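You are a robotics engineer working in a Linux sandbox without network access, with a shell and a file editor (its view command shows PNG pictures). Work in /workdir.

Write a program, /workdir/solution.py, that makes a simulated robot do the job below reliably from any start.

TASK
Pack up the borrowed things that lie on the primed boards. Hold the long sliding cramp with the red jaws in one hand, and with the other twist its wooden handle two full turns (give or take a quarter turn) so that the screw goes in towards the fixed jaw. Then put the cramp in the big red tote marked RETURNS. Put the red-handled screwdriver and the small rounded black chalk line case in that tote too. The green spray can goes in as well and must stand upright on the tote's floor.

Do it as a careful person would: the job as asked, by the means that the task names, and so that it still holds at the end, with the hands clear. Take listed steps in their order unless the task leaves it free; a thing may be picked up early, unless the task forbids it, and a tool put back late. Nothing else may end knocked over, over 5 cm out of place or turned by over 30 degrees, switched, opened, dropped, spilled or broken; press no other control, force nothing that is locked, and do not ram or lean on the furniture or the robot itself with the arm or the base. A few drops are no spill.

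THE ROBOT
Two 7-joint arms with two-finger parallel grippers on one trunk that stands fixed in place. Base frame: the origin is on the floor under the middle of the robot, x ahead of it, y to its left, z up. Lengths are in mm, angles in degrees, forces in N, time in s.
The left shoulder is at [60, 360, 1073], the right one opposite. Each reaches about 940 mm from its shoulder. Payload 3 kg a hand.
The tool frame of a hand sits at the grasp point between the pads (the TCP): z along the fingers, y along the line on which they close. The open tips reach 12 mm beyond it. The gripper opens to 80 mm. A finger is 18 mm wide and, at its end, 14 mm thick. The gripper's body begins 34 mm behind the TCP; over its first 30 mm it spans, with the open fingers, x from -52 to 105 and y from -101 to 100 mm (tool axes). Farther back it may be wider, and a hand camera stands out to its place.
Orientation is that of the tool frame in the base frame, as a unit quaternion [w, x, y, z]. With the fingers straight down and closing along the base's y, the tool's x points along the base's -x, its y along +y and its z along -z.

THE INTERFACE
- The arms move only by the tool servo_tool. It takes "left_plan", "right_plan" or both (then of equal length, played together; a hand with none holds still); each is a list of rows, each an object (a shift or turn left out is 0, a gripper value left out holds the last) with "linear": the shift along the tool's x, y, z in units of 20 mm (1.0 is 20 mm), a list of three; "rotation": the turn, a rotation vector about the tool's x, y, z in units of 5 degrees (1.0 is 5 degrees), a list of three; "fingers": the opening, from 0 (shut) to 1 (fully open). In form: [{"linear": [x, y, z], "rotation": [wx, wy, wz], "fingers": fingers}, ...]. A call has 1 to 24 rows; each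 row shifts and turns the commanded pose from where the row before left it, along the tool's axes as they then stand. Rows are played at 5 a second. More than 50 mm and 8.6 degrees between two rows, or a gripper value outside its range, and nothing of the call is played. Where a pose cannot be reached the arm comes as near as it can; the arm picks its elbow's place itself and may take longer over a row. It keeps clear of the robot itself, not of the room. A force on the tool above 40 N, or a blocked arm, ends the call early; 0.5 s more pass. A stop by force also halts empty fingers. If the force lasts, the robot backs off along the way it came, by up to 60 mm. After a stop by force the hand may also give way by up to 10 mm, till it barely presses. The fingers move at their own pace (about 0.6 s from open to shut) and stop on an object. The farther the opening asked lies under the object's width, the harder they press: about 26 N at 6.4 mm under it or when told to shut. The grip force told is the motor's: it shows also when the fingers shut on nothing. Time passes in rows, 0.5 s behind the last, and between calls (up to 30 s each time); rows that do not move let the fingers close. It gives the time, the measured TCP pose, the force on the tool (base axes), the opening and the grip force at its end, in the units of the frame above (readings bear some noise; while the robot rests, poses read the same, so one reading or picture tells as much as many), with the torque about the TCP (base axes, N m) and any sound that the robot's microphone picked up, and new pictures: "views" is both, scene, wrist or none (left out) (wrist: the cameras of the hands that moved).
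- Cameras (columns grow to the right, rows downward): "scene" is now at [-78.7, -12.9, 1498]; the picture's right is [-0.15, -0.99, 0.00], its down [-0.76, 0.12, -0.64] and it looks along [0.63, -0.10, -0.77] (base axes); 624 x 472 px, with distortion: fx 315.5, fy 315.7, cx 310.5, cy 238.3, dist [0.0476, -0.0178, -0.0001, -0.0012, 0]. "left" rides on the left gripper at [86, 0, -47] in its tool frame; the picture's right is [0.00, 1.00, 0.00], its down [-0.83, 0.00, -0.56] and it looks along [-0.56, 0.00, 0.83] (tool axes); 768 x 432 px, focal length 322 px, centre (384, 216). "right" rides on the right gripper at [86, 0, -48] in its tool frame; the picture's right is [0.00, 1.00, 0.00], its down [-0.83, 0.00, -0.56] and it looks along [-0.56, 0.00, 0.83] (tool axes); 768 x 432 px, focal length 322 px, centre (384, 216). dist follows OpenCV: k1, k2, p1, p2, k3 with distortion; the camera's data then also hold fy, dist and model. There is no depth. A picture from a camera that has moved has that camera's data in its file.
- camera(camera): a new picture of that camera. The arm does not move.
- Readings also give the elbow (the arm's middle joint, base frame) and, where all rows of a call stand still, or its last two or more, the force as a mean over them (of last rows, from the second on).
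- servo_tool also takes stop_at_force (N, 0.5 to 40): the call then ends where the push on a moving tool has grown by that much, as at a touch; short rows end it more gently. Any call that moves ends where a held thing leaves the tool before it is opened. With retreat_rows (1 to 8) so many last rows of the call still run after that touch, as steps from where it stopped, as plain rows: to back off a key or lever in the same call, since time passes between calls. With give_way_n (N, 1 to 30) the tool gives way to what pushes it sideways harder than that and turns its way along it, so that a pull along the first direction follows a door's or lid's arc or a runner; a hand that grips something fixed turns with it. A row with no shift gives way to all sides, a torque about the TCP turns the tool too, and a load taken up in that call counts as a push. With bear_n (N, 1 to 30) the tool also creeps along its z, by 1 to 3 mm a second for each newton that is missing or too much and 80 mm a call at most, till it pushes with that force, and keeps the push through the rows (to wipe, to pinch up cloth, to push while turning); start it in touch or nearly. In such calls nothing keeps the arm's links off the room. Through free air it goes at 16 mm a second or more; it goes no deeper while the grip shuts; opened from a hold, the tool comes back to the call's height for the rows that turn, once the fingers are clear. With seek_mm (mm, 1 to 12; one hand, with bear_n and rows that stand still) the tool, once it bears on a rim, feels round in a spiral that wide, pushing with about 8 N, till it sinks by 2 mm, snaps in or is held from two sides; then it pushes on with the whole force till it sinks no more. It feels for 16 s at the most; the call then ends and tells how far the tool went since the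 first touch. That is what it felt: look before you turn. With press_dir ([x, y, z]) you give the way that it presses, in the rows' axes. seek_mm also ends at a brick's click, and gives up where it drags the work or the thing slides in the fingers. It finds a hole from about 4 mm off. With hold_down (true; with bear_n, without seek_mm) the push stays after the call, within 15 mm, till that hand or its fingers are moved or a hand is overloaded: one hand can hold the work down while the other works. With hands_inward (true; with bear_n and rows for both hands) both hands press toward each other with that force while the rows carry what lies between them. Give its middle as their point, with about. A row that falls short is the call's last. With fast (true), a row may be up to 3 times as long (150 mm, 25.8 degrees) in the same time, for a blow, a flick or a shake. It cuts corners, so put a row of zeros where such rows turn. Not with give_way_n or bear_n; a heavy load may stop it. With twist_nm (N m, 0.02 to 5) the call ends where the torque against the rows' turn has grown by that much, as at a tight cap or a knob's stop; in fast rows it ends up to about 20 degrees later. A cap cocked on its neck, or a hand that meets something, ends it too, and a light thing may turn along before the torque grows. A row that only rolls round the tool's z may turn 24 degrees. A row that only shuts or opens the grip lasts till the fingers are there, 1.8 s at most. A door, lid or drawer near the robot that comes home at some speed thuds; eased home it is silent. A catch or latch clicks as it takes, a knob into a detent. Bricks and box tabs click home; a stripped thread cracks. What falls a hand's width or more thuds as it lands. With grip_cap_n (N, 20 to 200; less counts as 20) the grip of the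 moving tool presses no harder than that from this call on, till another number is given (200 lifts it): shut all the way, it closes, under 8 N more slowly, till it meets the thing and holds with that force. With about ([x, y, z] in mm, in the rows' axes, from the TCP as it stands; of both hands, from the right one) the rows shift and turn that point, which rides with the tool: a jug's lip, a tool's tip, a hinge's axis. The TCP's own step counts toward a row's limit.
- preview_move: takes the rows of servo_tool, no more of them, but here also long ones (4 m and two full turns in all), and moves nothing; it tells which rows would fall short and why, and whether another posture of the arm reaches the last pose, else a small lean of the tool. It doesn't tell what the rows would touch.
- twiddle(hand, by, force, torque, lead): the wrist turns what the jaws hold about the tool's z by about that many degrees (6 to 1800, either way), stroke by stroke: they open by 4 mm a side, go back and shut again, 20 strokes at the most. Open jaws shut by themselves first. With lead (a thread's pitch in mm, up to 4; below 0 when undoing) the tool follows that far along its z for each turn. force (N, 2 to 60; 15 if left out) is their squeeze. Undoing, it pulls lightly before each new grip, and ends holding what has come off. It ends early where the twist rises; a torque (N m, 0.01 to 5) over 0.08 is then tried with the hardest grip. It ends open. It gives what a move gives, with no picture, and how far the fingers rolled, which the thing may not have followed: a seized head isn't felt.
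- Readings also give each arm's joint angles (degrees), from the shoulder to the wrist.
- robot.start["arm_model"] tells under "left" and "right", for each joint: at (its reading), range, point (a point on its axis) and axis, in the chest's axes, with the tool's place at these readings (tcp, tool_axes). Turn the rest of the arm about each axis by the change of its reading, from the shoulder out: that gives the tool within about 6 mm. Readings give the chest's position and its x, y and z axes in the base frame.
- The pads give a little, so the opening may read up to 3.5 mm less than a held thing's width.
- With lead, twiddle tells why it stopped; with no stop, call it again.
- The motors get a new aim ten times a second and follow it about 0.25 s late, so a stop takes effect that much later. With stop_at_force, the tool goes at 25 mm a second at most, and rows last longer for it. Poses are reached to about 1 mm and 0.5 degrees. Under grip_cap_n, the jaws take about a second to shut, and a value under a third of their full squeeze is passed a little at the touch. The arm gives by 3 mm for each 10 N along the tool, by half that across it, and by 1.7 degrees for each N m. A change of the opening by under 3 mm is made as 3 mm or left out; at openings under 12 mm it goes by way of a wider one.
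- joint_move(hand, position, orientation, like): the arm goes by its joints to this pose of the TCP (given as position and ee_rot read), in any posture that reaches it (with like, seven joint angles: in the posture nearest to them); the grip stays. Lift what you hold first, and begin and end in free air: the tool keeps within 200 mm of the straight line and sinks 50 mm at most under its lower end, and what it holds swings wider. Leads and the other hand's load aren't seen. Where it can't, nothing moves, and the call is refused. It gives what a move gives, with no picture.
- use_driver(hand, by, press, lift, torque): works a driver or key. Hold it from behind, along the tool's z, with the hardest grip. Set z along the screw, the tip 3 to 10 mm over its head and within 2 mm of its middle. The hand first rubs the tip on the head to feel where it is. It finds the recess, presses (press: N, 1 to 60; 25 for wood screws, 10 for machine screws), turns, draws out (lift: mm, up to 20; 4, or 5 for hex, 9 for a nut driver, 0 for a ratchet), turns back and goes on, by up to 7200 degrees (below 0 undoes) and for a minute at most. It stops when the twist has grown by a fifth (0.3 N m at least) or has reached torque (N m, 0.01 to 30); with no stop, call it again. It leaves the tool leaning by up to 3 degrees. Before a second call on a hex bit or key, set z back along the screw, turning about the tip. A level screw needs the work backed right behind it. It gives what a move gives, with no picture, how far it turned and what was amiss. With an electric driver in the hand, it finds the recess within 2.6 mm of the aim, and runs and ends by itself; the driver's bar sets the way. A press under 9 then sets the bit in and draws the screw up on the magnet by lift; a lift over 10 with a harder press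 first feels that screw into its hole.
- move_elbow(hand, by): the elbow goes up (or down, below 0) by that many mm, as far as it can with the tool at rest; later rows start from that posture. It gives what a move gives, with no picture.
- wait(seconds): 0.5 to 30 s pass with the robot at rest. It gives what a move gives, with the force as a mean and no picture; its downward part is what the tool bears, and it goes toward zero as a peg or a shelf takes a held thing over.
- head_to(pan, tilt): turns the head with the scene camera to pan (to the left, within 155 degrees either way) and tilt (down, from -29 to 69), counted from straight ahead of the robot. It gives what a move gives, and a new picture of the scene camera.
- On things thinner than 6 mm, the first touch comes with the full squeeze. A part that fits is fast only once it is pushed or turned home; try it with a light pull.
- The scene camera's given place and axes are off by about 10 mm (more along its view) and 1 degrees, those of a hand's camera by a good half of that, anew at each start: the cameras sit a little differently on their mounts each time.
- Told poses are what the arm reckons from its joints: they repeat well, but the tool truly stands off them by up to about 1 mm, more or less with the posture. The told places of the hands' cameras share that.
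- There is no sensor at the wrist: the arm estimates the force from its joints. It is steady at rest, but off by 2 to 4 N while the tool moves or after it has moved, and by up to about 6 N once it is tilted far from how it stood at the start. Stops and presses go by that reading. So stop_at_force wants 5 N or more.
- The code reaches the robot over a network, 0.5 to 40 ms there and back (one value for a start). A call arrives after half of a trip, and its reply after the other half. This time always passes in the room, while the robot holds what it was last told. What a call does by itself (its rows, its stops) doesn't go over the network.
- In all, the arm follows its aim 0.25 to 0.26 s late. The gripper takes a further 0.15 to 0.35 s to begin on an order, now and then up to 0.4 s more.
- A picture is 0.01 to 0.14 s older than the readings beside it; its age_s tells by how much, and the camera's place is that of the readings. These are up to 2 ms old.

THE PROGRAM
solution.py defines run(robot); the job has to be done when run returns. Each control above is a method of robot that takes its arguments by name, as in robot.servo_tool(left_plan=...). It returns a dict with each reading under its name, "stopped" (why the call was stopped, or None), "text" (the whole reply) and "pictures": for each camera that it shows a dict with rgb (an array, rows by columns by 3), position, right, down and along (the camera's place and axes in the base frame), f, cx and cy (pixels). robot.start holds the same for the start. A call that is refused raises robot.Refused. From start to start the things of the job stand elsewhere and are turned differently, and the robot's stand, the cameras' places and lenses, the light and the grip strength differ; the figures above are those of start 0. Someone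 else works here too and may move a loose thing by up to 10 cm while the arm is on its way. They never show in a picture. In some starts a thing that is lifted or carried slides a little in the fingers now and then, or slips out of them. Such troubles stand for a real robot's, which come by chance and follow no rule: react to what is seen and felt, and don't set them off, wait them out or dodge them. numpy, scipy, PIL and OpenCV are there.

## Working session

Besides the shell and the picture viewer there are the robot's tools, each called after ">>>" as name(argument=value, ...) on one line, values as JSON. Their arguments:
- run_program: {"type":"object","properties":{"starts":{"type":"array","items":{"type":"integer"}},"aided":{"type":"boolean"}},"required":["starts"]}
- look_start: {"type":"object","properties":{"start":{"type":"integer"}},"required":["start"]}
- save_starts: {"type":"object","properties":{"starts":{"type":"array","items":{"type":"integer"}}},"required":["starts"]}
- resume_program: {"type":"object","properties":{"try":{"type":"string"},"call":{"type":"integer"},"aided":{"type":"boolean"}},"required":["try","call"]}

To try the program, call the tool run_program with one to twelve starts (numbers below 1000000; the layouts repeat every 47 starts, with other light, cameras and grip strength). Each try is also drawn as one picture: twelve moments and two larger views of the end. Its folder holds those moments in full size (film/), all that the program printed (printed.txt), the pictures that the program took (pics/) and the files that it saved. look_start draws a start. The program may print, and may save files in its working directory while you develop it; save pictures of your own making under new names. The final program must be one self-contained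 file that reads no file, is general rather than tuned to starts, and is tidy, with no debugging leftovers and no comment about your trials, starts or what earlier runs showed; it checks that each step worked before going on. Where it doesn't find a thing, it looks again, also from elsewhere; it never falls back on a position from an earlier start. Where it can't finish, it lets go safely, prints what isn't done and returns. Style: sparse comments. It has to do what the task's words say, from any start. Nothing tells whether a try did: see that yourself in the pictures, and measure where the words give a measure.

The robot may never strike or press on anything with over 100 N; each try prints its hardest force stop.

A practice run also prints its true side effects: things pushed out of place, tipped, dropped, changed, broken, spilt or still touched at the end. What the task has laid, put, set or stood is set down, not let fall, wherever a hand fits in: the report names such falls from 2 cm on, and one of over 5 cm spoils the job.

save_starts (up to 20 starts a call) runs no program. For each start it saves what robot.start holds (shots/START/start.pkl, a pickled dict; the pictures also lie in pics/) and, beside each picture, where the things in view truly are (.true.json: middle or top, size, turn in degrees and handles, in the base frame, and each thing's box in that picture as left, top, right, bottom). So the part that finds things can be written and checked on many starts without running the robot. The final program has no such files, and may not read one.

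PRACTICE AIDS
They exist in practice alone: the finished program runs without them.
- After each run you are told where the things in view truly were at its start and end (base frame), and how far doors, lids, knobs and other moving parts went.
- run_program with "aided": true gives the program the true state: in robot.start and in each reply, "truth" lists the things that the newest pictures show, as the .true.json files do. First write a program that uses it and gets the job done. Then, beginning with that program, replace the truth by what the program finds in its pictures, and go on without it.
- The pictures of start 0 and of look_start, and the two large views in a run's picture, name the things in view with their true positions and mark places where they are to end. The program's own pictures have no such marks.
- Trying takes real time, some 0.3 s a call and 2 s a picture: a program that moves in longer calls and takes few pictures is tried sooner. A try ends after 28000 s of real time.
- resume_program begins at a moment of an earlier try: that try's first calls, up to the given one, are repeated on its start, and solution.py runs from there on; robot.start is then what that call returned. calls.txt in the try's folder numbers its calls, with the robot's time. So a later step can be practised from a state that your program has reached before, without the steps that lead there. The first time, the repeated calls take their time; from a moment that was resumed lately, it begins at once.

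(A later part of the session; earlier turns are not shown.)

View /workdir/pics/m0.png

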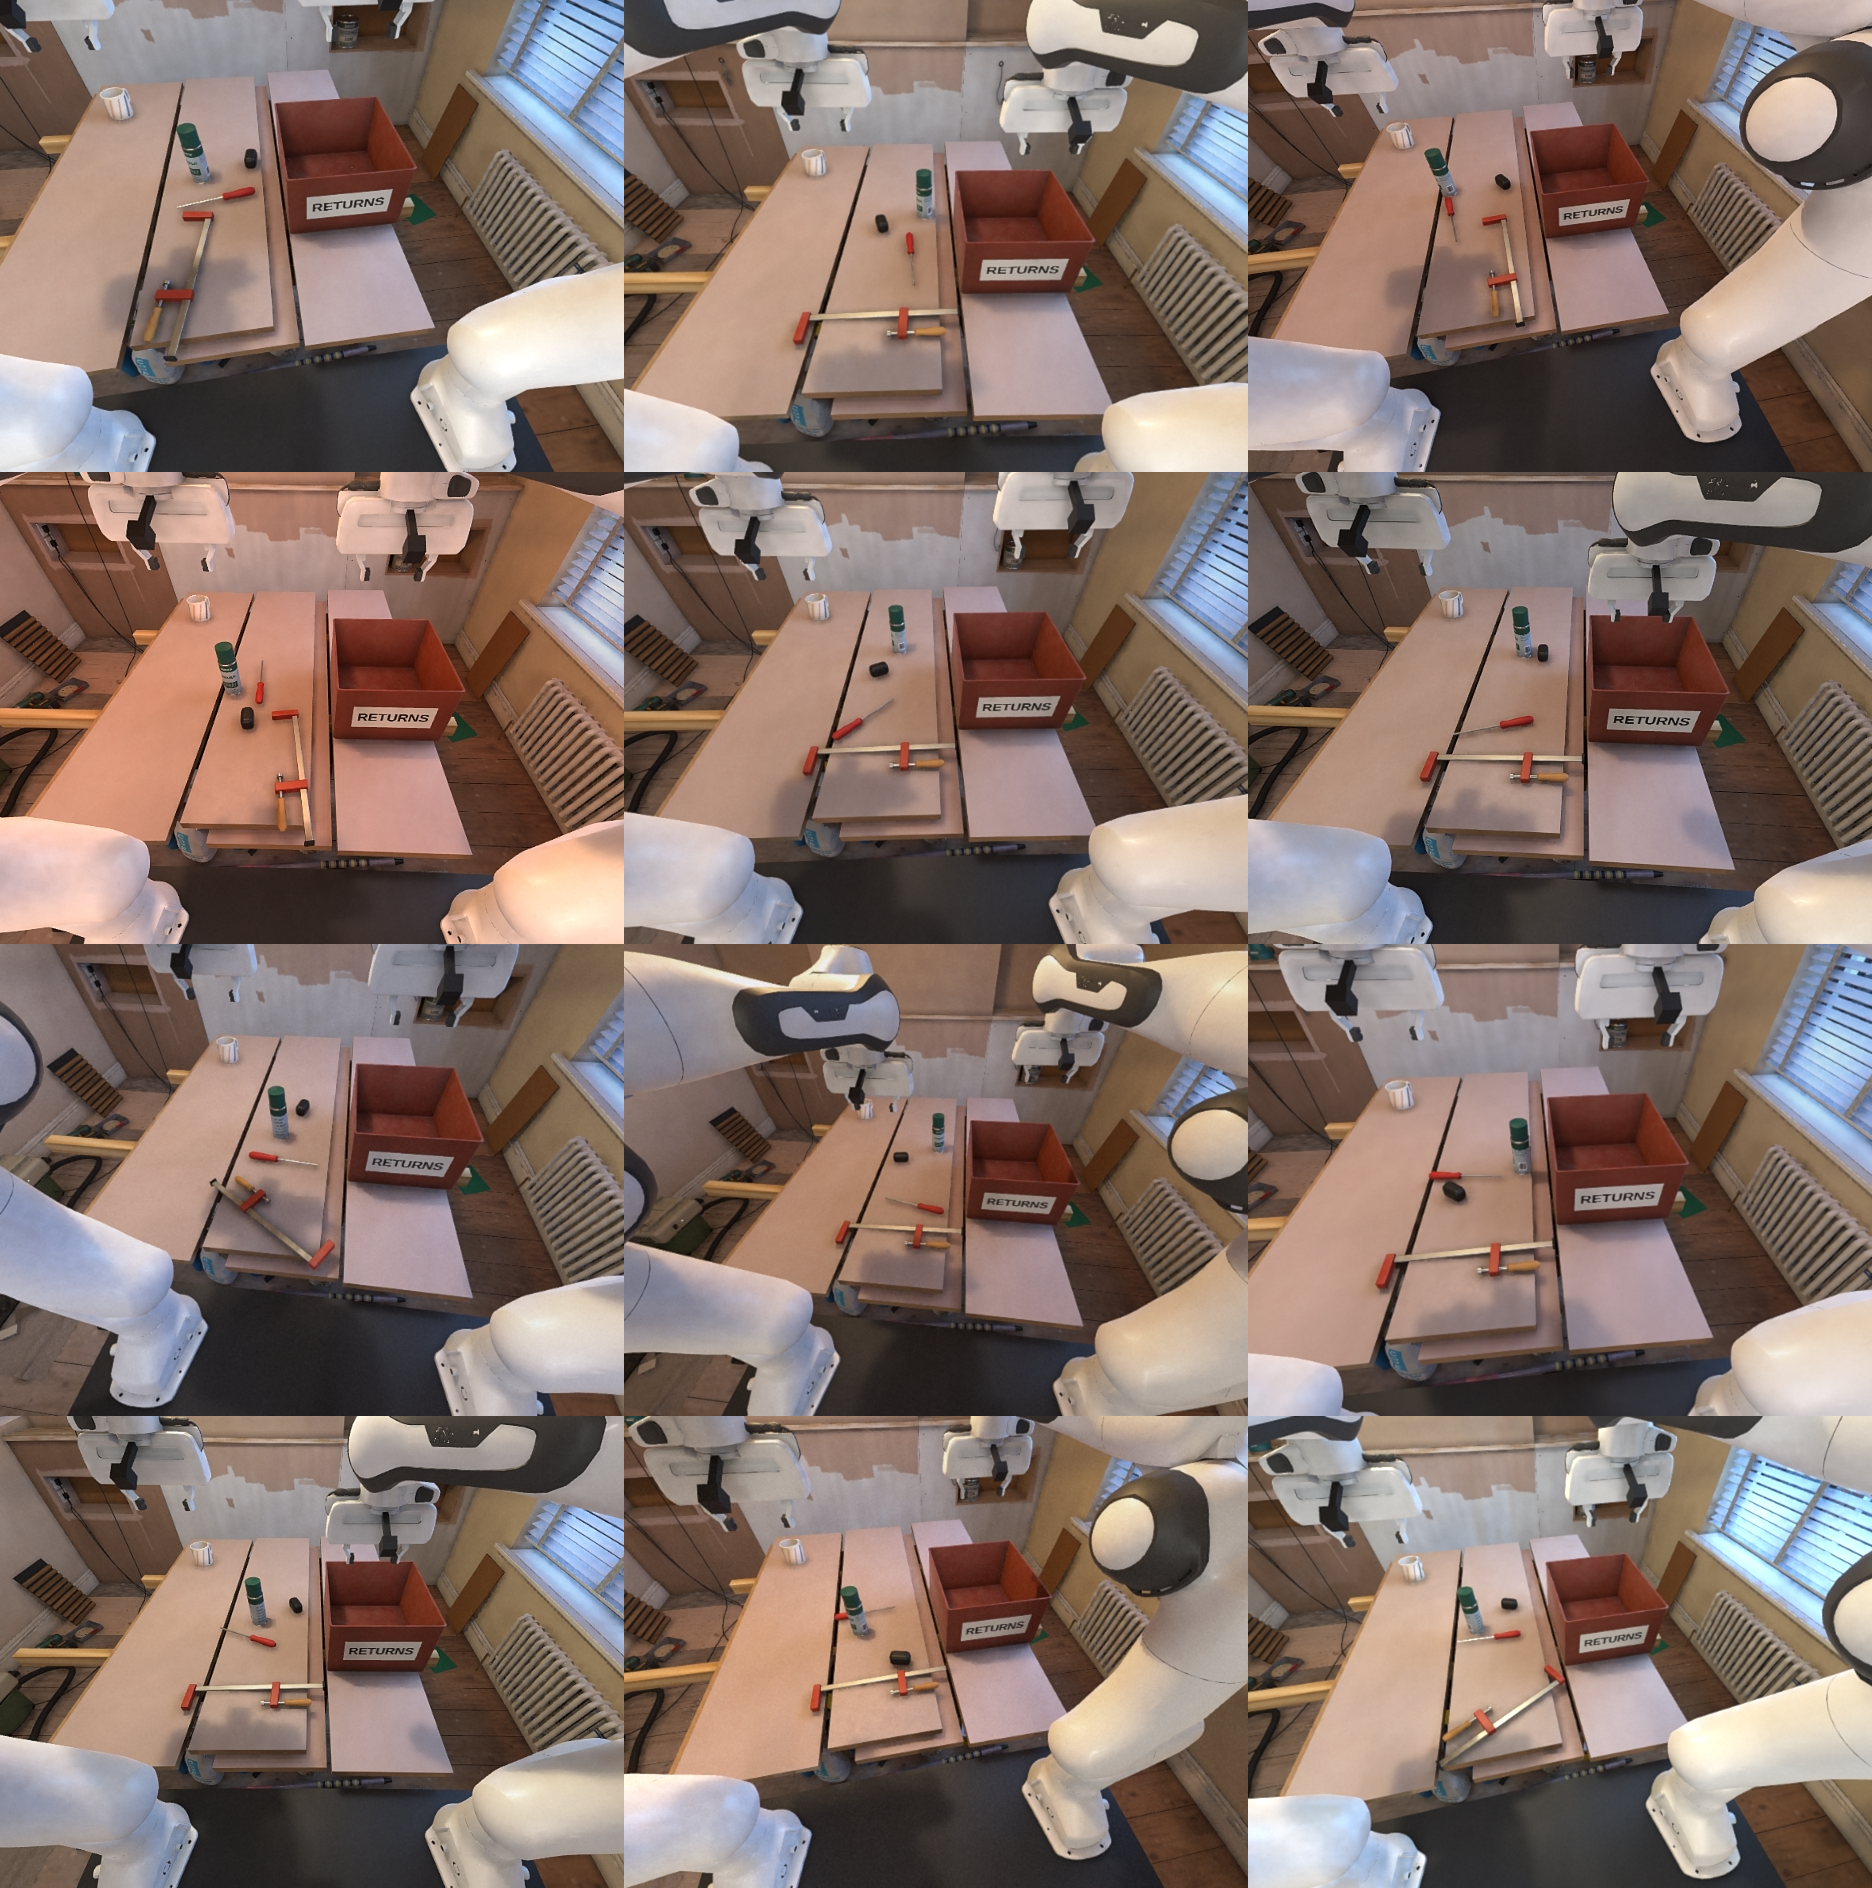

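```bash
cd /workdir; python3 - <<'E'
import json,pickle,numpy as np
for s in [7,23,28,37]:
    for c in ['scene','left','right']:
        for t in json.load(open(f'shots/{s}/pics/000_{c}.true.json'))['things']:
            if 'cramp' in t['name']: print(s,c,t)
for s in [12,20,27]:
    d=pickle.load(open(f'shots/{s}/start.pkl','rb'))
    print(s,d['arm_model']['left']['point'][0],d['arm_model']['right']['point'][0],d['chest position'], {k:v for k,v in d['pictures']['scene'].items() if k!='rgb'})
E
python3 -c "
from PIL import Image
W=Image.new('RGB',(768*2,432*2+472))
for i,s in enumerate([23,20,28,37]):
    W.paste(Image.open(f'shots/{s}/pics/000_left.png'),(768*(i%2),432*(i//2)))
W.paste(Image.open(f'shots/20/pics/000_scene.png'),(0,864))
W.paste(Image.open(f'shots/27/pics/000_scene.png'),(768,864))
W.save('pics/a.png')
"
```

```text
7 scene {'name': 'sliding cramp', 'centre': [400.0, 171.0, 821.0], 'size': [421.0, 85.0, 22.0], 'yaw': -90.0, 'tilt': 2, 'foot_top_z': [802.0, 840.0], 'box': [211, 276, 340, 300]}
7 scene {'name': 'sliding cramp handle', 'centre': [372.0, 40.0, 826.0], 'moves': 'turns', 'axis': [0.0, 1.0, -0.04], 'pivot': [372.0, 80.0, 825.0], 'now': 0.0, 'shut_open': [0.0, 2880.0], 'box': [302, 296, 327, 305]}
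7 scene {'name': 'sliding cramp jaw', 'centre': [400.0, 110.0, 823.0], 'moves': 'slides', 'axis': [0.0, 1.0, -0.04], 'now': -0.0, 'shut_open': [0.0, 205.0], 'box': [289, 280, 299, 305]}
7 scene {'name': 'sliding cramp pad', 'centre': [372.0, 124.0, 823.0], 'moves': 'slides', 'axis': [0.0, 1.0, -0.04], 'now': 0.0, 'shut_open': [0.0, 16.0], 'box': [281, 296, 302, 301]}
7 left {'name': 'sliding cramp', 'centre': [400.0, 171.0, 821.0], 'size': [421.0, 85.0, 22.0], 'yaw': -90.0, 'tilt': 2, 'foot_top_z': [802.0, 840.0], 'box': [167, 0, 521, 30]}
7 left {'name': 'sliding cramp handle', 'centre': [372.0, 40.0, 826.0], 'moves': 'turns', 'axis': [0.0, 1.0, -0.04], 'pivot': [372.0, 80.0, 825.0], 'now': 0.0, 'shut_open': [0.0, 2880.0]}
7 left {'name': 'sliding cramp jaw', 'centre': [400.0, 110.0, 823.0], 'moves': 'slides', 'axis': [0.0, 1.0, -0.04], 'now': -0.0, 'shut_open': [0.0, 205.0], 'box': [284, 0, 309, 30]}
7 left {'name': 'sliding cramp pad', 'centre': [372.0, 124.0, 823.0], 'moves': 'slides', 'axis': [0.0, 1.0, -0.04], 'now': 0.0, 'shut_open': [0.0, 16.0]}
7 right {'name': 'sliding cramp', 'centre': [400.0, 171.0, 821.0], 'size': [421.0, 85.0, 22.0], 'yaw': -90.0, 'tilt': 2, 'foot_top_z': [802.0, 840.0]}
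7 right {'name': 'sliding cramp handle', 'centre': [372.0, 40.0, 826.0], 'moves': 'turns', 'axis': [0.0, 1.0, -0.04], 'pivot': [372.0, 80.0, 825.0], 'now': 0.0, 'shut_open': [0.0, 2880.0]}
7 right {'name': 'sliding cramp jaw', 'centre': [400.0, 110.0, 823.0], 'moves': 'slides', 'axis': [0.0, 1.0, -0.04], 'now': -0.0, 'shut_open': [0.0, 205.0]}
7 right {'name': 'sliding cramp pad', 'centre': [372.0, 124.0, 823.0], 'moves': 'slides', 'axis': [0.0, 1.0, -0.04], 'now': 0.0, 'shut_open': [0.0, 16.0]}
23 scene {'name': 'sliding cramp', 'centre': [571.0, 135.0, 823.0], 'size': [421.0, 85.0, 22.0], 'yaw': -19.0, 'tilt': 0, 'foot_top_z': [812.0, 834.0], 'box': [211, 235, 282, 346]}
23 scene {'name': 'sliding cramp handle', 'centre': [685.0, 66.0, 823.0], 'moves': 'turns', 'axis': [-0.94, 0.33, 0.0], 'pivot': [647.0, 79.0, 823.0], 'now': 0.0, 'shut_open': [0.0, 2880.0], 'box': [280, 247, 292, 265]}
23 scene {'name': 'sliding cramp jaw', 'centre': [628.0, 115.0, 823.0], 'moves': 'slides', 'axis': [-0.94, 0.33, 0.0], 'now': 0.0, 'shut_open': [0.0, 205.0], 'box': [257, 260, 283, 276]}
23 scene {'name': 'sliding cramp pad', 'centre': [606.0, 93.0, 823.0], 'moves': 'slides', 'axis': [-0.94, 0.33, 0.0], 'now': 0.0, 'shut_open': [0.0, 16.0], 'box': [270, 263, 283, 280]}
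23 left {'name': 'sliding cramp', 'centre': [571.0, 135.0, 823.0], 'size': [421.0, 85.0, 22.0], 'yaw': -19.0, 'tilt': 0, 'foot_top_z': [812.0, 834.0], 'box': [256, 0, 301, 189]}
23 left {'name': 'sliding cramp handle', 'centre': [685.0, 66.0, 823.0], 'moves': 'turns', 'axis': [-0.94, 0.33, 0.0], 'pivot': [647.0, 79.0, 823.0], 'now': 0.0, 'shut_open': [0.0, 2880.0], 'box': [222, 98, 240, 154]}
23 left {'name': 'sliding cramp jaw', 'centre': [628.0, 115.0, 823.0], 'moves': 'slides', 'axis': [-0.94, 0.33, 0.0], 'now': 0.0, 'shut_open': [0.0, 205.0], 'box': [220, 65, 290, 105]}
23 left {'name': 'sliding cramp pad', 'centre': [606.0, 93.0, 823.0], 'moves': 'slides', 'axis': [-0.94, 0.33, 0.0], 'now': 0.0, 'shut_open': [0.0, 16.0], 'box': [228, 45, 244, 101]}
23 right {'name': 'sliding cramp', 'centre': [571.0, 135.0, 823.0], 'size': [421.0, 85.0, 22.0], 'yaw': -19.0, 'tilt': 0, 'foot_top_z': [812.0, 834.0], 'box': [624, 0, 768, 175]}
23 right {'name': 'sliding cramp handle', 'centre': [685.0, 66.0, 823.0], 'moves': 'turns', 'axis': [-0.94, 0.33, 0.0], 'pivot': [647.0, 79.0, 823.0], 'now': 0.0, 'shut_open': [0.0, 2880.0]}
23 right {'name': 'sliding cramp jaw', 'centre': [628.0, 115.0, 823.0], 'moves': 'slides', 'axis': [-0.94, 0.33, 0.0], 'now': 0.0, 'shut_open': [0.0, 205.0], 'box': [670, 52, 718, 88]}
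23 right {'name': 'sliding cramp pad', 'centre': [606.0, 93.0, 823.0], 'moves': 'slides', 'axis': [-0.94, 0.33, 0.0], 'now': 0.0, 'shut_open': [0.0, 16.0], 'box': [688, 26, 697, 37]}
28 scene {'name': 'sliding cramp', 'centre': [400.0, 371.0, 821.0], 'size': [421.0, 85.0, 22.0], 'yaw': -90.0, 'tilt': 2, 'foot_top_z': [802.0, 840.0], 'box': [199, 236, 317, 270]}
28 scene {'name': 'sliding cramp handle', 'centre': [372.0, 240.0, 826.0], 'moves': 'turns', 'axis': [0.0, 1.0, -0.04], 'pivot': [372.0, 280.0, 825.0], 'now': 0.0, 'shut_open': [0.0, 2880.0], 'box': [277, 268, 301, 278]}
28 scene {'name': 'sliding cramp pad', 'centre': [372.0, 324.0, 823.0], 'moves': 'slides', 'axis': [0.0, 1.0, -0.04], 'now': 0.0, 'shut_open': [0.0, 16.0], 'box': [258, 263, 277, 271]}
28 scene {'name': 'sliding cramp jaw', 'centre': [400.0, 310.0, 823.0], 'moves': 'slides', 'axis': [0.0, 1.0, -0.04], 'now': -0.0, 'shut_open': [0.0, 205.0], 'box': [265, 251, 280, 273]}
28 left {'name': 'sliding cramp', 'centre': [400.0, 371.0, 821.0], 'size': [421.0, 85.0, 22.0], 'yaw': -90.0, 'tilt': 2, 'foot_top_z': [802.0, 840.0], 'box': [229, 59, 535, 127]}
28 left {'name': 'sliding cramp handle', 'centre': [372.0, 240.0, 826.0], 'moves': 'turns', 'axis': [0.0, 1.0, -0.04], 'pivot': [372.0, 280.0, 825.0], 'now': 0.0, 'shut_open': [0.0, 2880.0], 'box': [250, 65, 312, 82]}
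28 left {'name': 'sliding cramp pad', 'centre': [372.0, 324.0, 823.0], 'moves': 'slides', 'axis': [0.0, 1.0, -0.04], 'now': 0.0, 'shut_open': [0.0, 16.0], 'box': [311, 65, 362, 80]}
28 left {'name': 'sliding cramp jaw', 'centre': [400.0, 310.0, 823.0], 'moves': 'slides', 'axis': [0.0, 1.0, -0.04], 'now': -0.0, 'shut_open': [0.0, 205.0], 'box': [323, 60, 346, 126]}
28 right {'name': 'sliding cramp', 'centre': [400.0, 371.0, 821.0], 'size': [421.0, 85.0, 22.0], 'yaw': -90.0, 'tilt': 2, 'foot_top_z': [802.0, 840.0]}
28 right {'name': 'sliding cramp handle', 'centre': [372.0, 240.0, 826.0], 'moves': 'turns', 'axis': [0.0, 1.0, -0.04], 'pivot': [372.0, 280.0, 825.0], 'now': 0.0, 'shut_open': [0.0, 2880.0]}
28 right {'name': 'sliding cramp pad', 'centre': [372.0, 324.0, 823.0], 'moves': 'slides', 'axis': [0.0, 1.0, -0.04], 'now': 0.0, 'shut_open': [0.0, 16.0]}
28 right {'name': 'sliding cramp jaw', 'centre': [400.0, 310.0, 823.0], 'moves': 'slides', 'axis': [0.0, 1.0, -0.04], 'now': -0.0, 'shut_open': [0.0, 205.0]}
37 scene {'name': 'sliding cramp', 'centre': [400.0, 221.0, 821.0], 'size': [421.0, 85.0, 22.0], 'yaw': -90.0, 'tilt': 2, 'foot_top_z': [802.0, 840.0], 'box': [199, 250, 324, 274]}
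37 scene {'name': 'sliding cramp handle', 'centre': [372.0, 90.0, 826.0], 'moves': 'turns', 'axis': [0.0, 1.0, -0.04], 'pivot': [372.0, 130.0, 825.0], 'now': 0.0, 'shut_open': [0.0, 2880.0], 'box': [288, 265, 311, 272]}
37 scene {'name': 'sliding cramp jaw', 'centre': [400.0, 160.0, 823.0], 'moves': 'slides', 'axis': [0.0, 1.0, -0.04], 'now': -0.0, 'shut_open': [0.0, 205.0], 'box': [275, 251, 284, 274]}
37 left {'name': 'sliding cramp', 'centre': [400.0, 221.0, 821.0], 'size': [421.0, 85.0, 22.0], 'yaw': -90.0, 'tilt': 2, 'foot_top_z': [802.0, 840.0]}
37 left {'name': 'sliding cramp handle', 'centre': [372.0, 90.0, 826.0], 'moves': 'turns', 'axis': [0.0, 1.0, -0.04], 'pivot': [372.0, 130.0, 825.0], 'now': 0.0, 'shut_open': [0.0, 2880.0]}
37 left {'name': 'sliding cramp jaw', 'centre': [400.0, 160.0, 823.0], 'moves': 'slides', 'axis': [0.0, 1.0, -0.04], 'now': -0.0, 'shut_open': [0.0, 205.0]}
37 right {'name': 'sliding cramp', 'centre': [400.0, 221.0, 821.0], 'size': [421.0, 85.0, 22.0], 'yaw': -90.0, 'tilt': 2, 'foot_top_z': [802.0, 840.0], 'box': [451, 0, 753, 40]}
37 right {'name': 'sliding cramp handle', 'centre': [372.0, 90.0, 826.0], 'moves': 'turns', 'axis': [0.0, 1.0, -0.04], 'pivot': [372.0, 130.0, 825.0], 'now': 0.0, 'shut_open': [0.0, 2880.0]}
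37 right {'name': 'sliding cramp jaw', 'centre': [400.0, 160.0, 823.0], 'moves': 'slides', 'axis': [0.0, 1.0, -0.04], 'now': -0.0, 'shut_open': [0.0, 205.0], 'box': [542, 0, 573, 40]}
12 [60.0, 360.0, 0.0] [60.0, -360.0, 0.0] [0.1, -0.0, 1073.0] {'position': array([ -73.8,  -15.7, 1505.6]), 'right': array([-0.1723, -0.985 ,  0.    ]), 'down': array([-0.7017,  0.1227, -0.7018]), 'along': array([ 0.6913, -0.1209, -0.7123]), 'f': 311.5, 'cx': 310.5, 'cy': 238.3, 'fy': 311.7, 'dist': array([ 0.0476, -0.0178, -0.0001, -0.0012,  0.    ]), 'model': 'radial', 'age_s': 0.034}
20 [60.0, 360.0, 0.0] [60.0, -360.0, 0.0] [0.1, -0.0, 1072.9] {'position': array([ -71.4,    4.4, 1507.4]), 'right': array([ 0.0473, -0.9989,  0.    ]), 'down': array([-0.6983, -0.0331, -0.715 ]), 'along': array([ 0.7142,  0.0338, -0.6991]), 'f': 248.1, 'cx': 310.5, 'cy': 238.3, 'fy': 248.2, 'dist': array([ 0.0476, -0.0178, -0.0001, -0.0012,  0.    ]), 'model': 'radial', 'age_s': 0.09}
27 [60.0, 360.0, 0.0] [60.0, -360.0, 0.0] [0.1, 0.2, 1073.0] {'position': array([ -79.4,  -35.5, 1505.9]), 'right': array([-0.3876, -0.9218,  0.    ]), 'down': array([-0.6548,  0.2753, -0.7039]), 'along': array([ 0.6489, -0.2728, -0.7103]), 'f': 252.0, 'cx': 310.5, 'cy': 238.3, 'fy': 252.1, 'dist': array([ 0.0476, -0.0178, -0.0001, -0.0012,  0.    ]), 'model': 'radial', 'age_s': 0.026}
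```

View /workdir/pics/a.png

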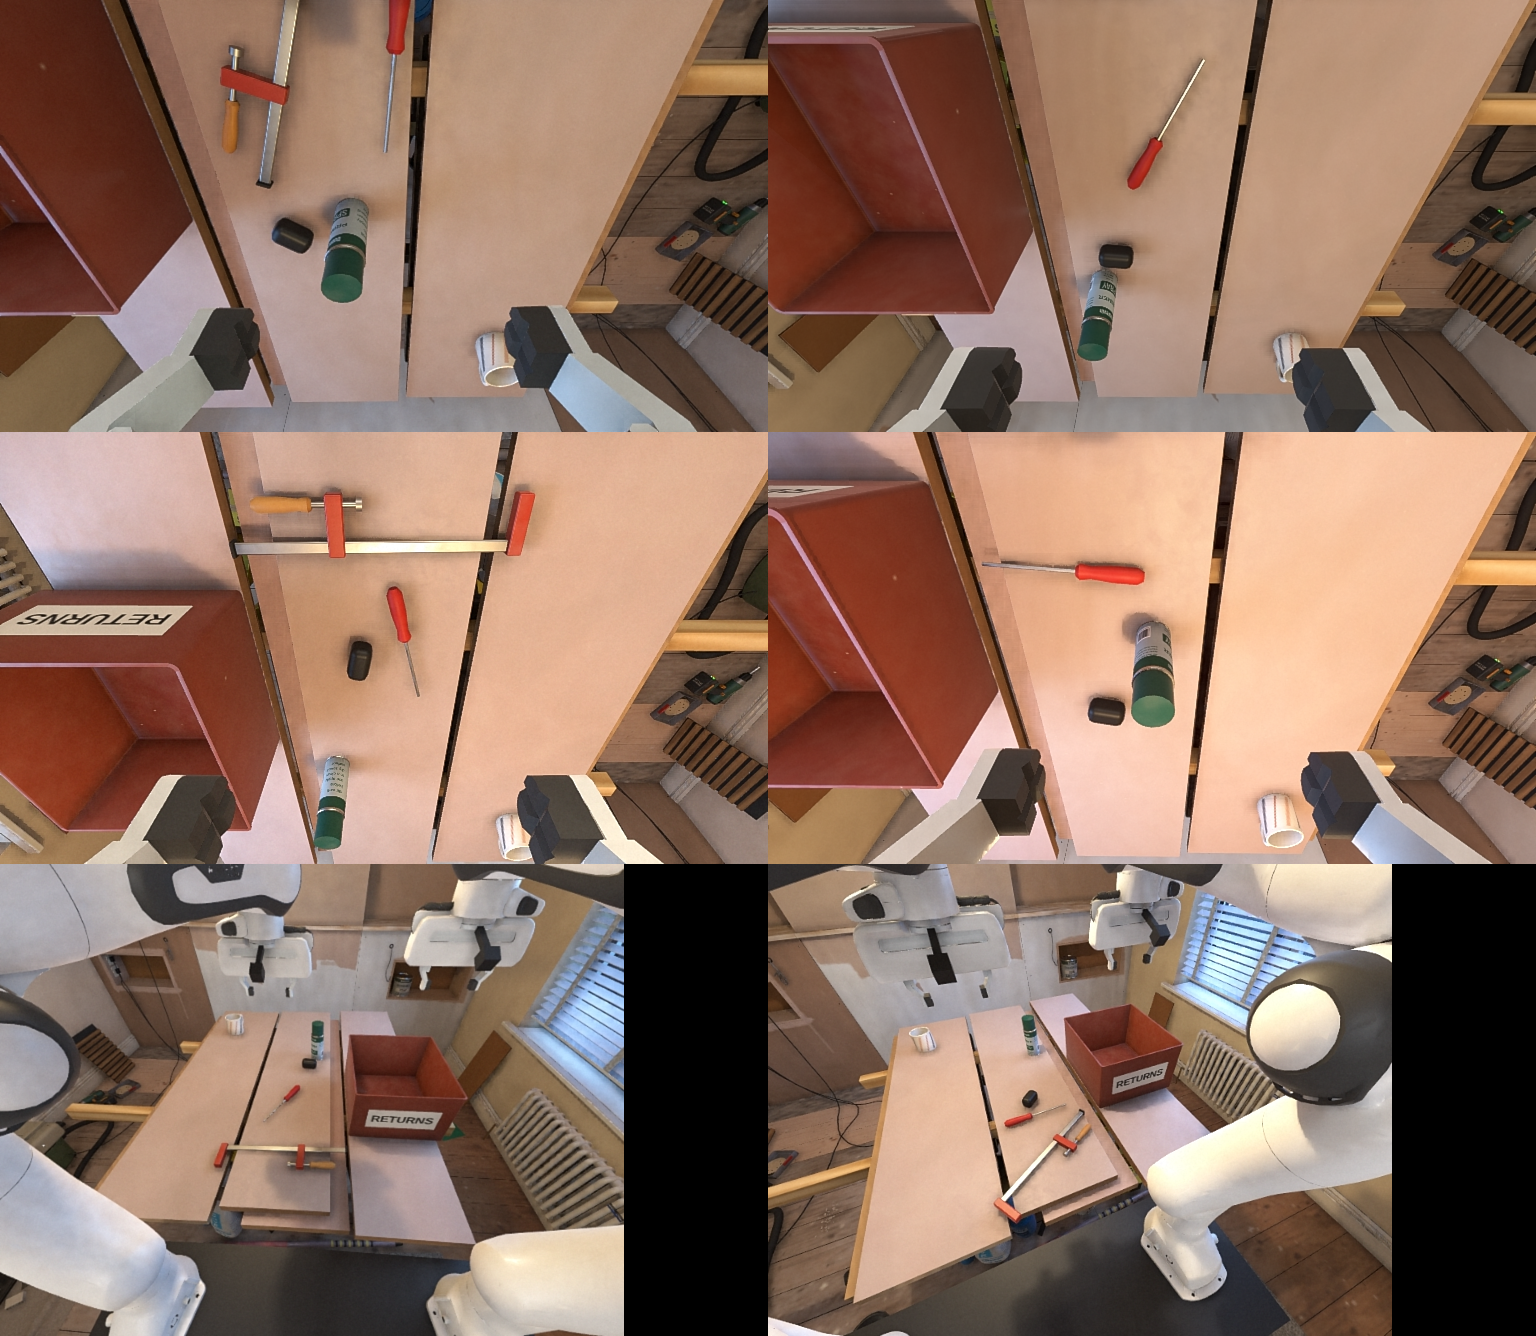

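```bash
mkdir -p /workdir/dev && cd /workdir/dev && cat > base0.py <<'E'
import numpy as np, cv2, pickle, time
from scipy.spatial.transform import Rotation as Rot
np.set_printoptions(precision=1, suppress=True, linewidth=160)
def rot(axis, deg):
    a=np.asarray(axis,float); return Rot.from_rotvec(a/np.linalg.norm(a)*np.radians(deg)).as_matrix()
X,Y,Z=np.eye(3)
DOWN=np.diag([-1.,1,-1])
def down(yaw=0,pitch=0,roll=0):
    return rot(Z,yaw)@rot(Y,-pitch)@rot(X,roll)@DOWN
class B:
    def __init__(s,robot):
        s.r=robot; s.o=robot.start; s.log=[]; s.n=0
    def pose(s,h):
        q=s.o[h+'_ee_rot']; return np.array(s.o[h+'_position']),Rot.from_quat([q[1],q[2],q[3],q[0]]).as_matrix()
    def say(s,h,tag=''):
        o=s.o
        print(tag,'t',o['t'],h,o[h+'_position'],o[h+'_ee_rot'],'q',o[h+'_joint angles'],'F',o[h+'_contact_force'],'T',o[h+'_ft_torque'],'w',o[h+'_width'],o[h+'_grip_force'],o['stopped'])
    def rows(s,p0,R0,p,R,step=40,ang=8):
        rv=Rot.from_matrix(R0.T@R).as_rotvec()
        n=max(1,int(np.ceil(max(np.linalg.norm(p-p0)/step,np.degrees(np.linalg.norm(rv))/ang))))
        out=[]
        for i in range(n):
            Ri=R0@Rot.from_rotvec(rv*i/n).as_matrix()
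            out.append({'linear':list(Ri.T@(p-p0)/n/20),'rotation':list(np.degrees(rv)/n/5)})
        return out
    def go(s,h,p=None,R=None,step=40,ang=8,fingers=None,**k):
        p0,R0=s.pose(h)
        p=p0 if p is None else np.array(p,float); R=R0 if R is None else R
        rows=s.rows(p0,R0,p,R,step,ang)
        if fingers is not None: rows[0]['fingers']=fingers
        for i in range(0,len(rows),24):
            s.o=s.r.servo_tool(**{h+'_plan':rows[i:i+24]},**k)
            if s.o['stopped']: break
        s.say(h,'go err %.1f'%np.linalg.norm(s.pose(h)[0]-p))
        return s.o
    def grip(s,h,f,n=1,**k):
        s.o=s.r.servo_tool(**{h+'_plan':[{'fingers':f}]*n},**k); s.say(h,'grip'); return s.o
    def jm(s,h,p,R,like=None):
        q=Rot.from_matrix(R).as_quat()
        k={} if like is None else {'like':list(map(float,like))}
        s.o=s.r.joint_move(hand=h,position=list(map(float,p)),orientation=[q[3],q[0],q[1],q[2]],**k); s.say(h,'jm'); return s.o
    def shot(s,c,tag=''):
        s.o=s.r.camera(camera=c); s.log.append((tag,c,s.o)); return s.o
    def truth(s,name):
        t=s.o['truth']
        if isinstance(t,dict): t=t['things']
        return next((x for x in t if x['name']==name),None)
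    def save(s):
        pickle.dump(s.log,open('log.pkl','wb'))
E
cat > e1.py <<'E'
def run(robot):
    b=B(robot)
    print(robot.start['truth'])
    c=b.truth('sliding cramp'); P=np.array(c['centre']); u=rot(Z,c['yaw'])@X; v=np.cross(Z,u)
    # camera straight down
    for k,(du,hh) in enumerate([(0,300),(130,130),(40,130),(-190,130)]):
        R=down(0,-34); cam=P+u*du+Z*hh
        b.go('left',cam-R@np.array([86,0,-47]),R); b.shot('left','top%d'%k)
    b.go('left',[500,250,1200],down())
    R=down(0,-34)
    b.go('right',np.array([680,-210,1300])-R@np.array([86,0,-47]),R); b.shot('right','tote')
    b.go('right',[450,-150,1150],down(90,0)); 
    b.go('left',[450,250,1200],down(-90,56)); b.shot('left','hand1'); b.shot('scene')
    b.go('right',[450,-150,1150],down(0,0)); b.shot('left','hand2'); b.shot('scene')
    b.go('right',[450,-150,1150],down(-90,0)); b.shot('left','hand3'); b.shot('scene')
    b.save()
E
cat base0.py e1.py > ../solution.py
```

```text
(no output)
```

>>> run_program(starts=[0], aided=true)

```text
start 0: the program crashed; ended at 2 s after 2 calls; force stops 0; side effects: none; picture: runs/004_start0/film.png
truly, at the start (base frame, mm): sliding cramp middle [400.0, 233.0, 823.0], turned 172.0 degrees; sliding cramp handle middle [275.0, 278.0, 823.0], turned to 0.0 degrees (shut 0.0, open 2880.0); returns tote middle [680.0, -210.0, 912.0], turned -90.0 degrees; screwdriver middle [665.0, 155.0, 825.0], turned 102.0 degrees; black chalk line middle [839.0, 47.0, 834.0], turned 171.0 degrees; primer spray can middle [786.0, 210.0, 902.0], turned -129.0 degrees; tote top [680.0, -210.0, 816.0], turned -90.0 degrees
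truly, at the end (base frame, mm): sliding cramp middle [400.0, 233.0, 823.0], turned 172.0 degrees; sliding cramp handle middle [275.0, 278.0, 823.0], turned to 0.0 degrees (shut 0.0, open 2880.0); returns tote middle [680.0, -210.0, 912.0], turned -90.0 degrees; screwdriver middle [665.0, 155.0, 825.0], turned 102.0 degrees; black chalk line middle [839.0, 47.0, 834.0], turned 171.0 degrees; primer spray can middle [786.0, 210.0, 902.0], turned -129.0 degrees; tote top [680.0, -210.0, 816.0], turned -90.0 degrees; sliding cramp pad middle [358.0, 267.0, 823.0], slid to 0.0 (shut 0.0, open 16.0); sliding cramp jaw middle [341.0, 241.0, 823.0], slid to 0.0 (shut 0.0, open 205.0); pine bearer middle [640.0, 310.0, 727.0], turned -90.0 degrees
truly, parts that move: sliding cramp handle turns from 0 (shut) to 2880 (open) degrees: 0 at the start, 0 to 0 on the way, 0 at the end; sliding cramp pad slides from 0 (shut) to 16 (open) mm: 0 at the start, 0 to 0 on the way, 0 at the end; sliding cramp jaw slides from 0 (shut) to 205 (open) mm: 0 at the start, 0 to 0 on the way, 0 at the end
[{'name': 'sliding cramp', 'centre': [400.0, 233.0, 823.0], 'size': [421.0, 85.0, 22.0], 'yaw': 172.0, 'tilt': 0, 'foot_top_z': [812.0, 834.0]}, {'name': 'sliding cramp handle', 'centre': [275.0, 278.0, 823.0], 'moves': 'turns', 'axis': [0.99, -0.13, 0.0], 'pivot': [315.0, 273.0, 823.0], 'now': 0.0, 'shut_open': [0.0, 2880.0]}, {'name': 'returns tote', 'centre': [680.0, -210.0, 912.0], 'size': [320.0, 360.0, 200.0], 'yaw': -90.0, 'tilt': 0, 'foot_top_z': [812.0, 1012.0]}, {'name': 'screwdriver', 'centre': [665.0, 155.0, 825.0], 'size': [234.0, 26.0, 26.0], 'yaw': 102.0, 'tilt': 0, 'foot_top_z': [812.0, 838.0]}, {'name': 'black chalk line', 'centre': [839.0, 47.0, 834.0], 'size': [70.0, 40.0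, 45.0], 'yaw': 171.0, 'tilt': 0, 'foot_top_z': [812.0, 857.0]}, {'name': 'primer spray can', 'centre': [786.0, 210.0, 902.0], 'size': [56.0, 56.0, 180.0], 'yaw': -129.0, 'tilt': 0, 'foot_top_z': [812.0, 992.0]}, {'name': 'tote', 'top': [680.0, -210.0, 816.0], 'size': [312.0, 352.0], 'yaw': -90.0}]
go err 0.5 t 2.3 left [444.6, 232.7, 1036.1] [-0.294, -0.001, 0.956, 0.0] q [9.0, -1.4, 5.1, 123.7, 8.1, 91.1, 12.0] F [0.6, -1.9, 1.5] T [0.1, 0.02, -0.11] w 80.1 0.1 None
Traceback (most recent call last):
  File "solution.py", line 57, in run
    b.go('left',cam-R@np.array([86,0,-47]),R); b.shot('left','top%d'%k)
    ~~~~^^^^^^^^^^^^^^^^^^^^^^^^^^^^^^^^^^^^^
  File "solution.py", line 27, in go
    p0,R0=s.pose(h)
          ~~~~~~^^^
  File "solution.py", line 14, in pose
    q=s.o[h+'_ee_rot']; return np.array(s.o[h+'_position']),Rot.from_quat([q[1],q[2],q[3],q[0]]).as_matrix()
      ~~~^^^^^^^^^^^^^
KeyError: 'left_ee_rot'
```

```bash
cd /workdir/dev && python3 - <<'E'
s=open('base0.py').read()
s=s.replace("s.o=s.r.camera(camera=c); s.log.append((tag,c,s.o)); return s.o","o=s.r.camera(camera=c); s.o={**s.o,**o}; s.log.append((tag,c,s.o)); print('shot',tag,list(o),o['text'][:100]); return s.o")
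open('base0.py','w').write(s)
E
sed -i "/print(robot.start\['truth'\])/d" e1.py; cat base0.py e1.py > ../solution.py
```

```text
(no output)
```

>>> run_program(starts=[0], aided=true)

```text
start 0: the program ran to its end; ended at 23 s after 21 calls; force stops 0; side effects: none; picture: runs/005_start0/film.png
truly, at the start (base frame, mm): sliding cramp middle [400.0, 233.0, 823.0], turned 172.0 degrees; sliding cramp handle middle [275.0, 278.0, 823.0], turned to 0.0 degrees (shut 0.0, open 2880.0); returns tote middle [680.0, -210.0, 912.0], turned -90.0 degrees; screwdriver middle [665.0, 155.0, 825.0], turned 102.0 degrees; black chalk line middle [839.0, 47.0, 834.0], turned 171.0 degrees; primer spray can middle [786.0, 210.0, 902.0], turned -129.0 degrees; tote top [680.0, -210.0, 816.0], turned -90.0 degrees
truly, at the end (base frame, mm): sliding cramp middle [400.0, 233.0, 823.0], turned 172.0 degrees; sliding cramp handle middle [275.0, 278.0, 823.0], turned to 0.0 degrees (shut 0.0, open 2880.0); returns tote middle [680.0, -210.0, 912.0], turned -90.0 degrees; screwdriver middle [670.0, 156.0, 824.0], turned 102.0 degrees; black chalk line middle [839.0, 47.0, 834.0], turned 171.0 degrees; primer spray can middle [786.0, 210.0, 902.0], turned -129.0 degrees; tote top [680.0, -210.0, 816.0], turned -90.0 degrees; sliding cramp pad middle [358.0, 267.0, 823.0], slid to 0.0 (shut 0.0, open 16.0); sliding cramp jaw middle [341.0, 241.0, 823.0], slid to 0.0 (shut 0.0, open 205.0)
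truly, parts that move: sliding cramp handle turns from 0 (shut) to 2880 (open) degrees: 0 at the start, 0 to 0 on the way, 0 at the end; sliding cramp pad slides from 0 (shut) to 16 (open) mm: 0 at the start, 0 to 0 on the way, 0 at the end; sliding cramp jaw slides from 0 (shut) to 205 (open) mm: 0 at the start, 0 to 0 on the way, 0 at the end
go err 0.9 t 2.2 left [444.3, 232.6, 1036.2] [-0.293, -0.001, 0.956, -0.001] q [9.0, -1.5, 5.1, 123.8, 8.1, 91.0, 12.0] F [0.7, -2.0, 1.4] T [0.07, 0.04, -0.07] w 80.1 0.1 None
shot top0 ['stopped', 'text', 'taken', 'truth', 'pictures'] taken
go err 1.4 t 3.9 left [316.5, 252.1, 865.0] [-0.293, -0.001, 0.956, -0.001] q [10.6, -2.3, 6.9, 155.8, 11.7, 59.8, 8.6] F [2.6, -1.0, 1.7] T [0.28, 0.17, -0.23] w 80.1 0.0 None
shot top1 ['stopped', 'text', 'taken', 'truth', 'pictures'] taken
go err 1.1 t 5.0 left [405.8, 237.8, 866.6] [-0.292, 0.003, 0.956, 0.001] q [9.7, 9.6, 5.9, 139.0, 8.4, 64.8, 9.5] F [1.1, -2.7, 1.9] T [0.24, 0.04, -0.39] w 80.1 0.0 None
shot top2 ['stopped', 'text', 'taken', 'truth', 'pictures'] taken
go err 0.5 t 6.8 left [633.2, 207.0, 865.8] [-0.293, 0.0, 0.956, 0.0] q [9.4, 42.9, 4.2, 83.9, 4.6, 86.7, 11.7] F [1.0, -1.4, 1.3] T [0.19, -0.12, 0.06] w 80.1 0.0 None
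shot top3 ['stopped', 'text', 'taken', 'truth', 'pictures'] taken
go err 1.7 t 9.3 left [498.5, 249.2, 1199.7] [0.002, -0.003, 1.0, 0.0] q [9.1, -19.8, 4.3, 120.7, 1.5, 78.9, 13.2] F [1.2, -2.0, 0.3] T [0.11, 0.22, -0.03] w 80.1 0.0 None
go err 95.0 t 11.1 right [638.0, -199.2, 1249.6] [-0.199, 0.001, 0.98, -0.001] q [11.1, 38.8, 5.3, 31.9, 3.6, 131.6, 18.0] F [0.6, 0.0, -0.9] T [0.03, 0.0, 0.09] w 80.1 0.0 None
shot tote ['stopped', 'text', 'taken', 'truth', 'pictures'] taken
go err 1.5 t 14.2 right [449.2, -151.3, 1149.9] [0.0, 0.71, -0.705, -0.004] q [16.9, -21.4, 9.8, 129.1, 4.1, 72.2, -65.6] F [1.6, -0.3, -0.2] T [0.04, 0.05, -0.27] w 80.1 0.1 None
go err 0.6 t 17.3 left [450.0, 250.1, 1200.6] [0.331, 0.628, 0.622, -0.332] q [42.5, -40.0, -39.5, 140.5, 34.1, 67.0, -94.5] F [0.0, -3.2, 2.1] T [0.01, -0.1, 0.24] w 80.1 0.0 None
shot hand1 ['stopped', 'text', 'taken', 'truth', 'pictures'] taken
shot  ['stopped', 'text', 'taken', 'truth', 'pictures'] taken
go err 0.8 t 20.2 right [450.7, -149.9, 1150.4] [0.0, 0.002, 1.0, 0.0] q [3.6, -22.5, 21.5, 128.7, 8.4, 72.6, 21.3] F [0.1, -0.5, 0.6] T [0.14, -0.04, 0.0] w 80.1 0.2 None
shot hand2 ['stopped', 'text', 'taken', 'truth', 'pictures'] taken
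shot  ['stopped', 'text', 'taken', 'truth', 'pictures'] taken
go err 0.4 t 23.1 right [449.7, -150.0, 1150.3] [0.0, 0.705, 0.709, -0.003] q [-11.1, -25.7, 33.8, 128.4, 14.3, 74.2, 105.7] F [1.8, 0.2, -0.5] T [0.04, 0.13, -0.12] w 80.1 0.0 None
shot hand3 ['stopped', 'text', 'taken', 'truth', 'pictures'] taken
shot  ['stopped', 'text', 'taken', 'truth', 'pictures'] taken
```

```bash
cd /workdir; ls runs/005_start0 runs/005_start0/pics; cat runs/005_start0/calls.txt | cut -c1-150 | head; cat > dev/mont.py <<'E'
import sys
from PIL import Image
out=sys.argv[1]; n=int(sys.argv[2]); fs=sys.argv[3:]
ims=[Image.open(f).convert('RGB') for f in fs]
w=max(i.width for i in ims); h=max(i.height for i in ims)
W=Image.new('RGB',(w*n,h*((len(ims)+n-1)//n)))
for i,im in enumerate(ims): W.paste(im,(w*(i%n),h*(i//n)))
W.save(out)
E
python3 dev/mont.py pics/a.png 2 $(ls runs/005_start0/pics/*left.png runs/005_start0/pics/*right.png | grep -v /000_)
```

```text
runs/005_start0:
calls.txt
film
film.png
log.pkl
pics
printed.txt
solution.py

runs/005_start0/pics:
000_left.json
000_left.png
000_right.json
000_right.png
000_scene.json
000_scene.png
002_left.json
002_left.png
004_left.json
004_left.png
007_left.json
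007_left.png
009_left.json
009_left.png
013_right.json
013_right.png
017_left.json
017_left.png
018_scene.json
018_scene.png
020_left.json
020_left.png
021_scene.json
021_scene.png
023_left.json
023_left.png
024_scene.json
024_scene.png
1 2.2 s servo_tool
2 2.2 s camera
3 3.9 s servo_tool
4 3.9 s camera
5 5.0 s servo_tool
6 5.0 s camera
7 6.8 s servo_tool
8 6.8 s camera
9 9.3 s servo_tool
10 11.1 s servo_tool
```

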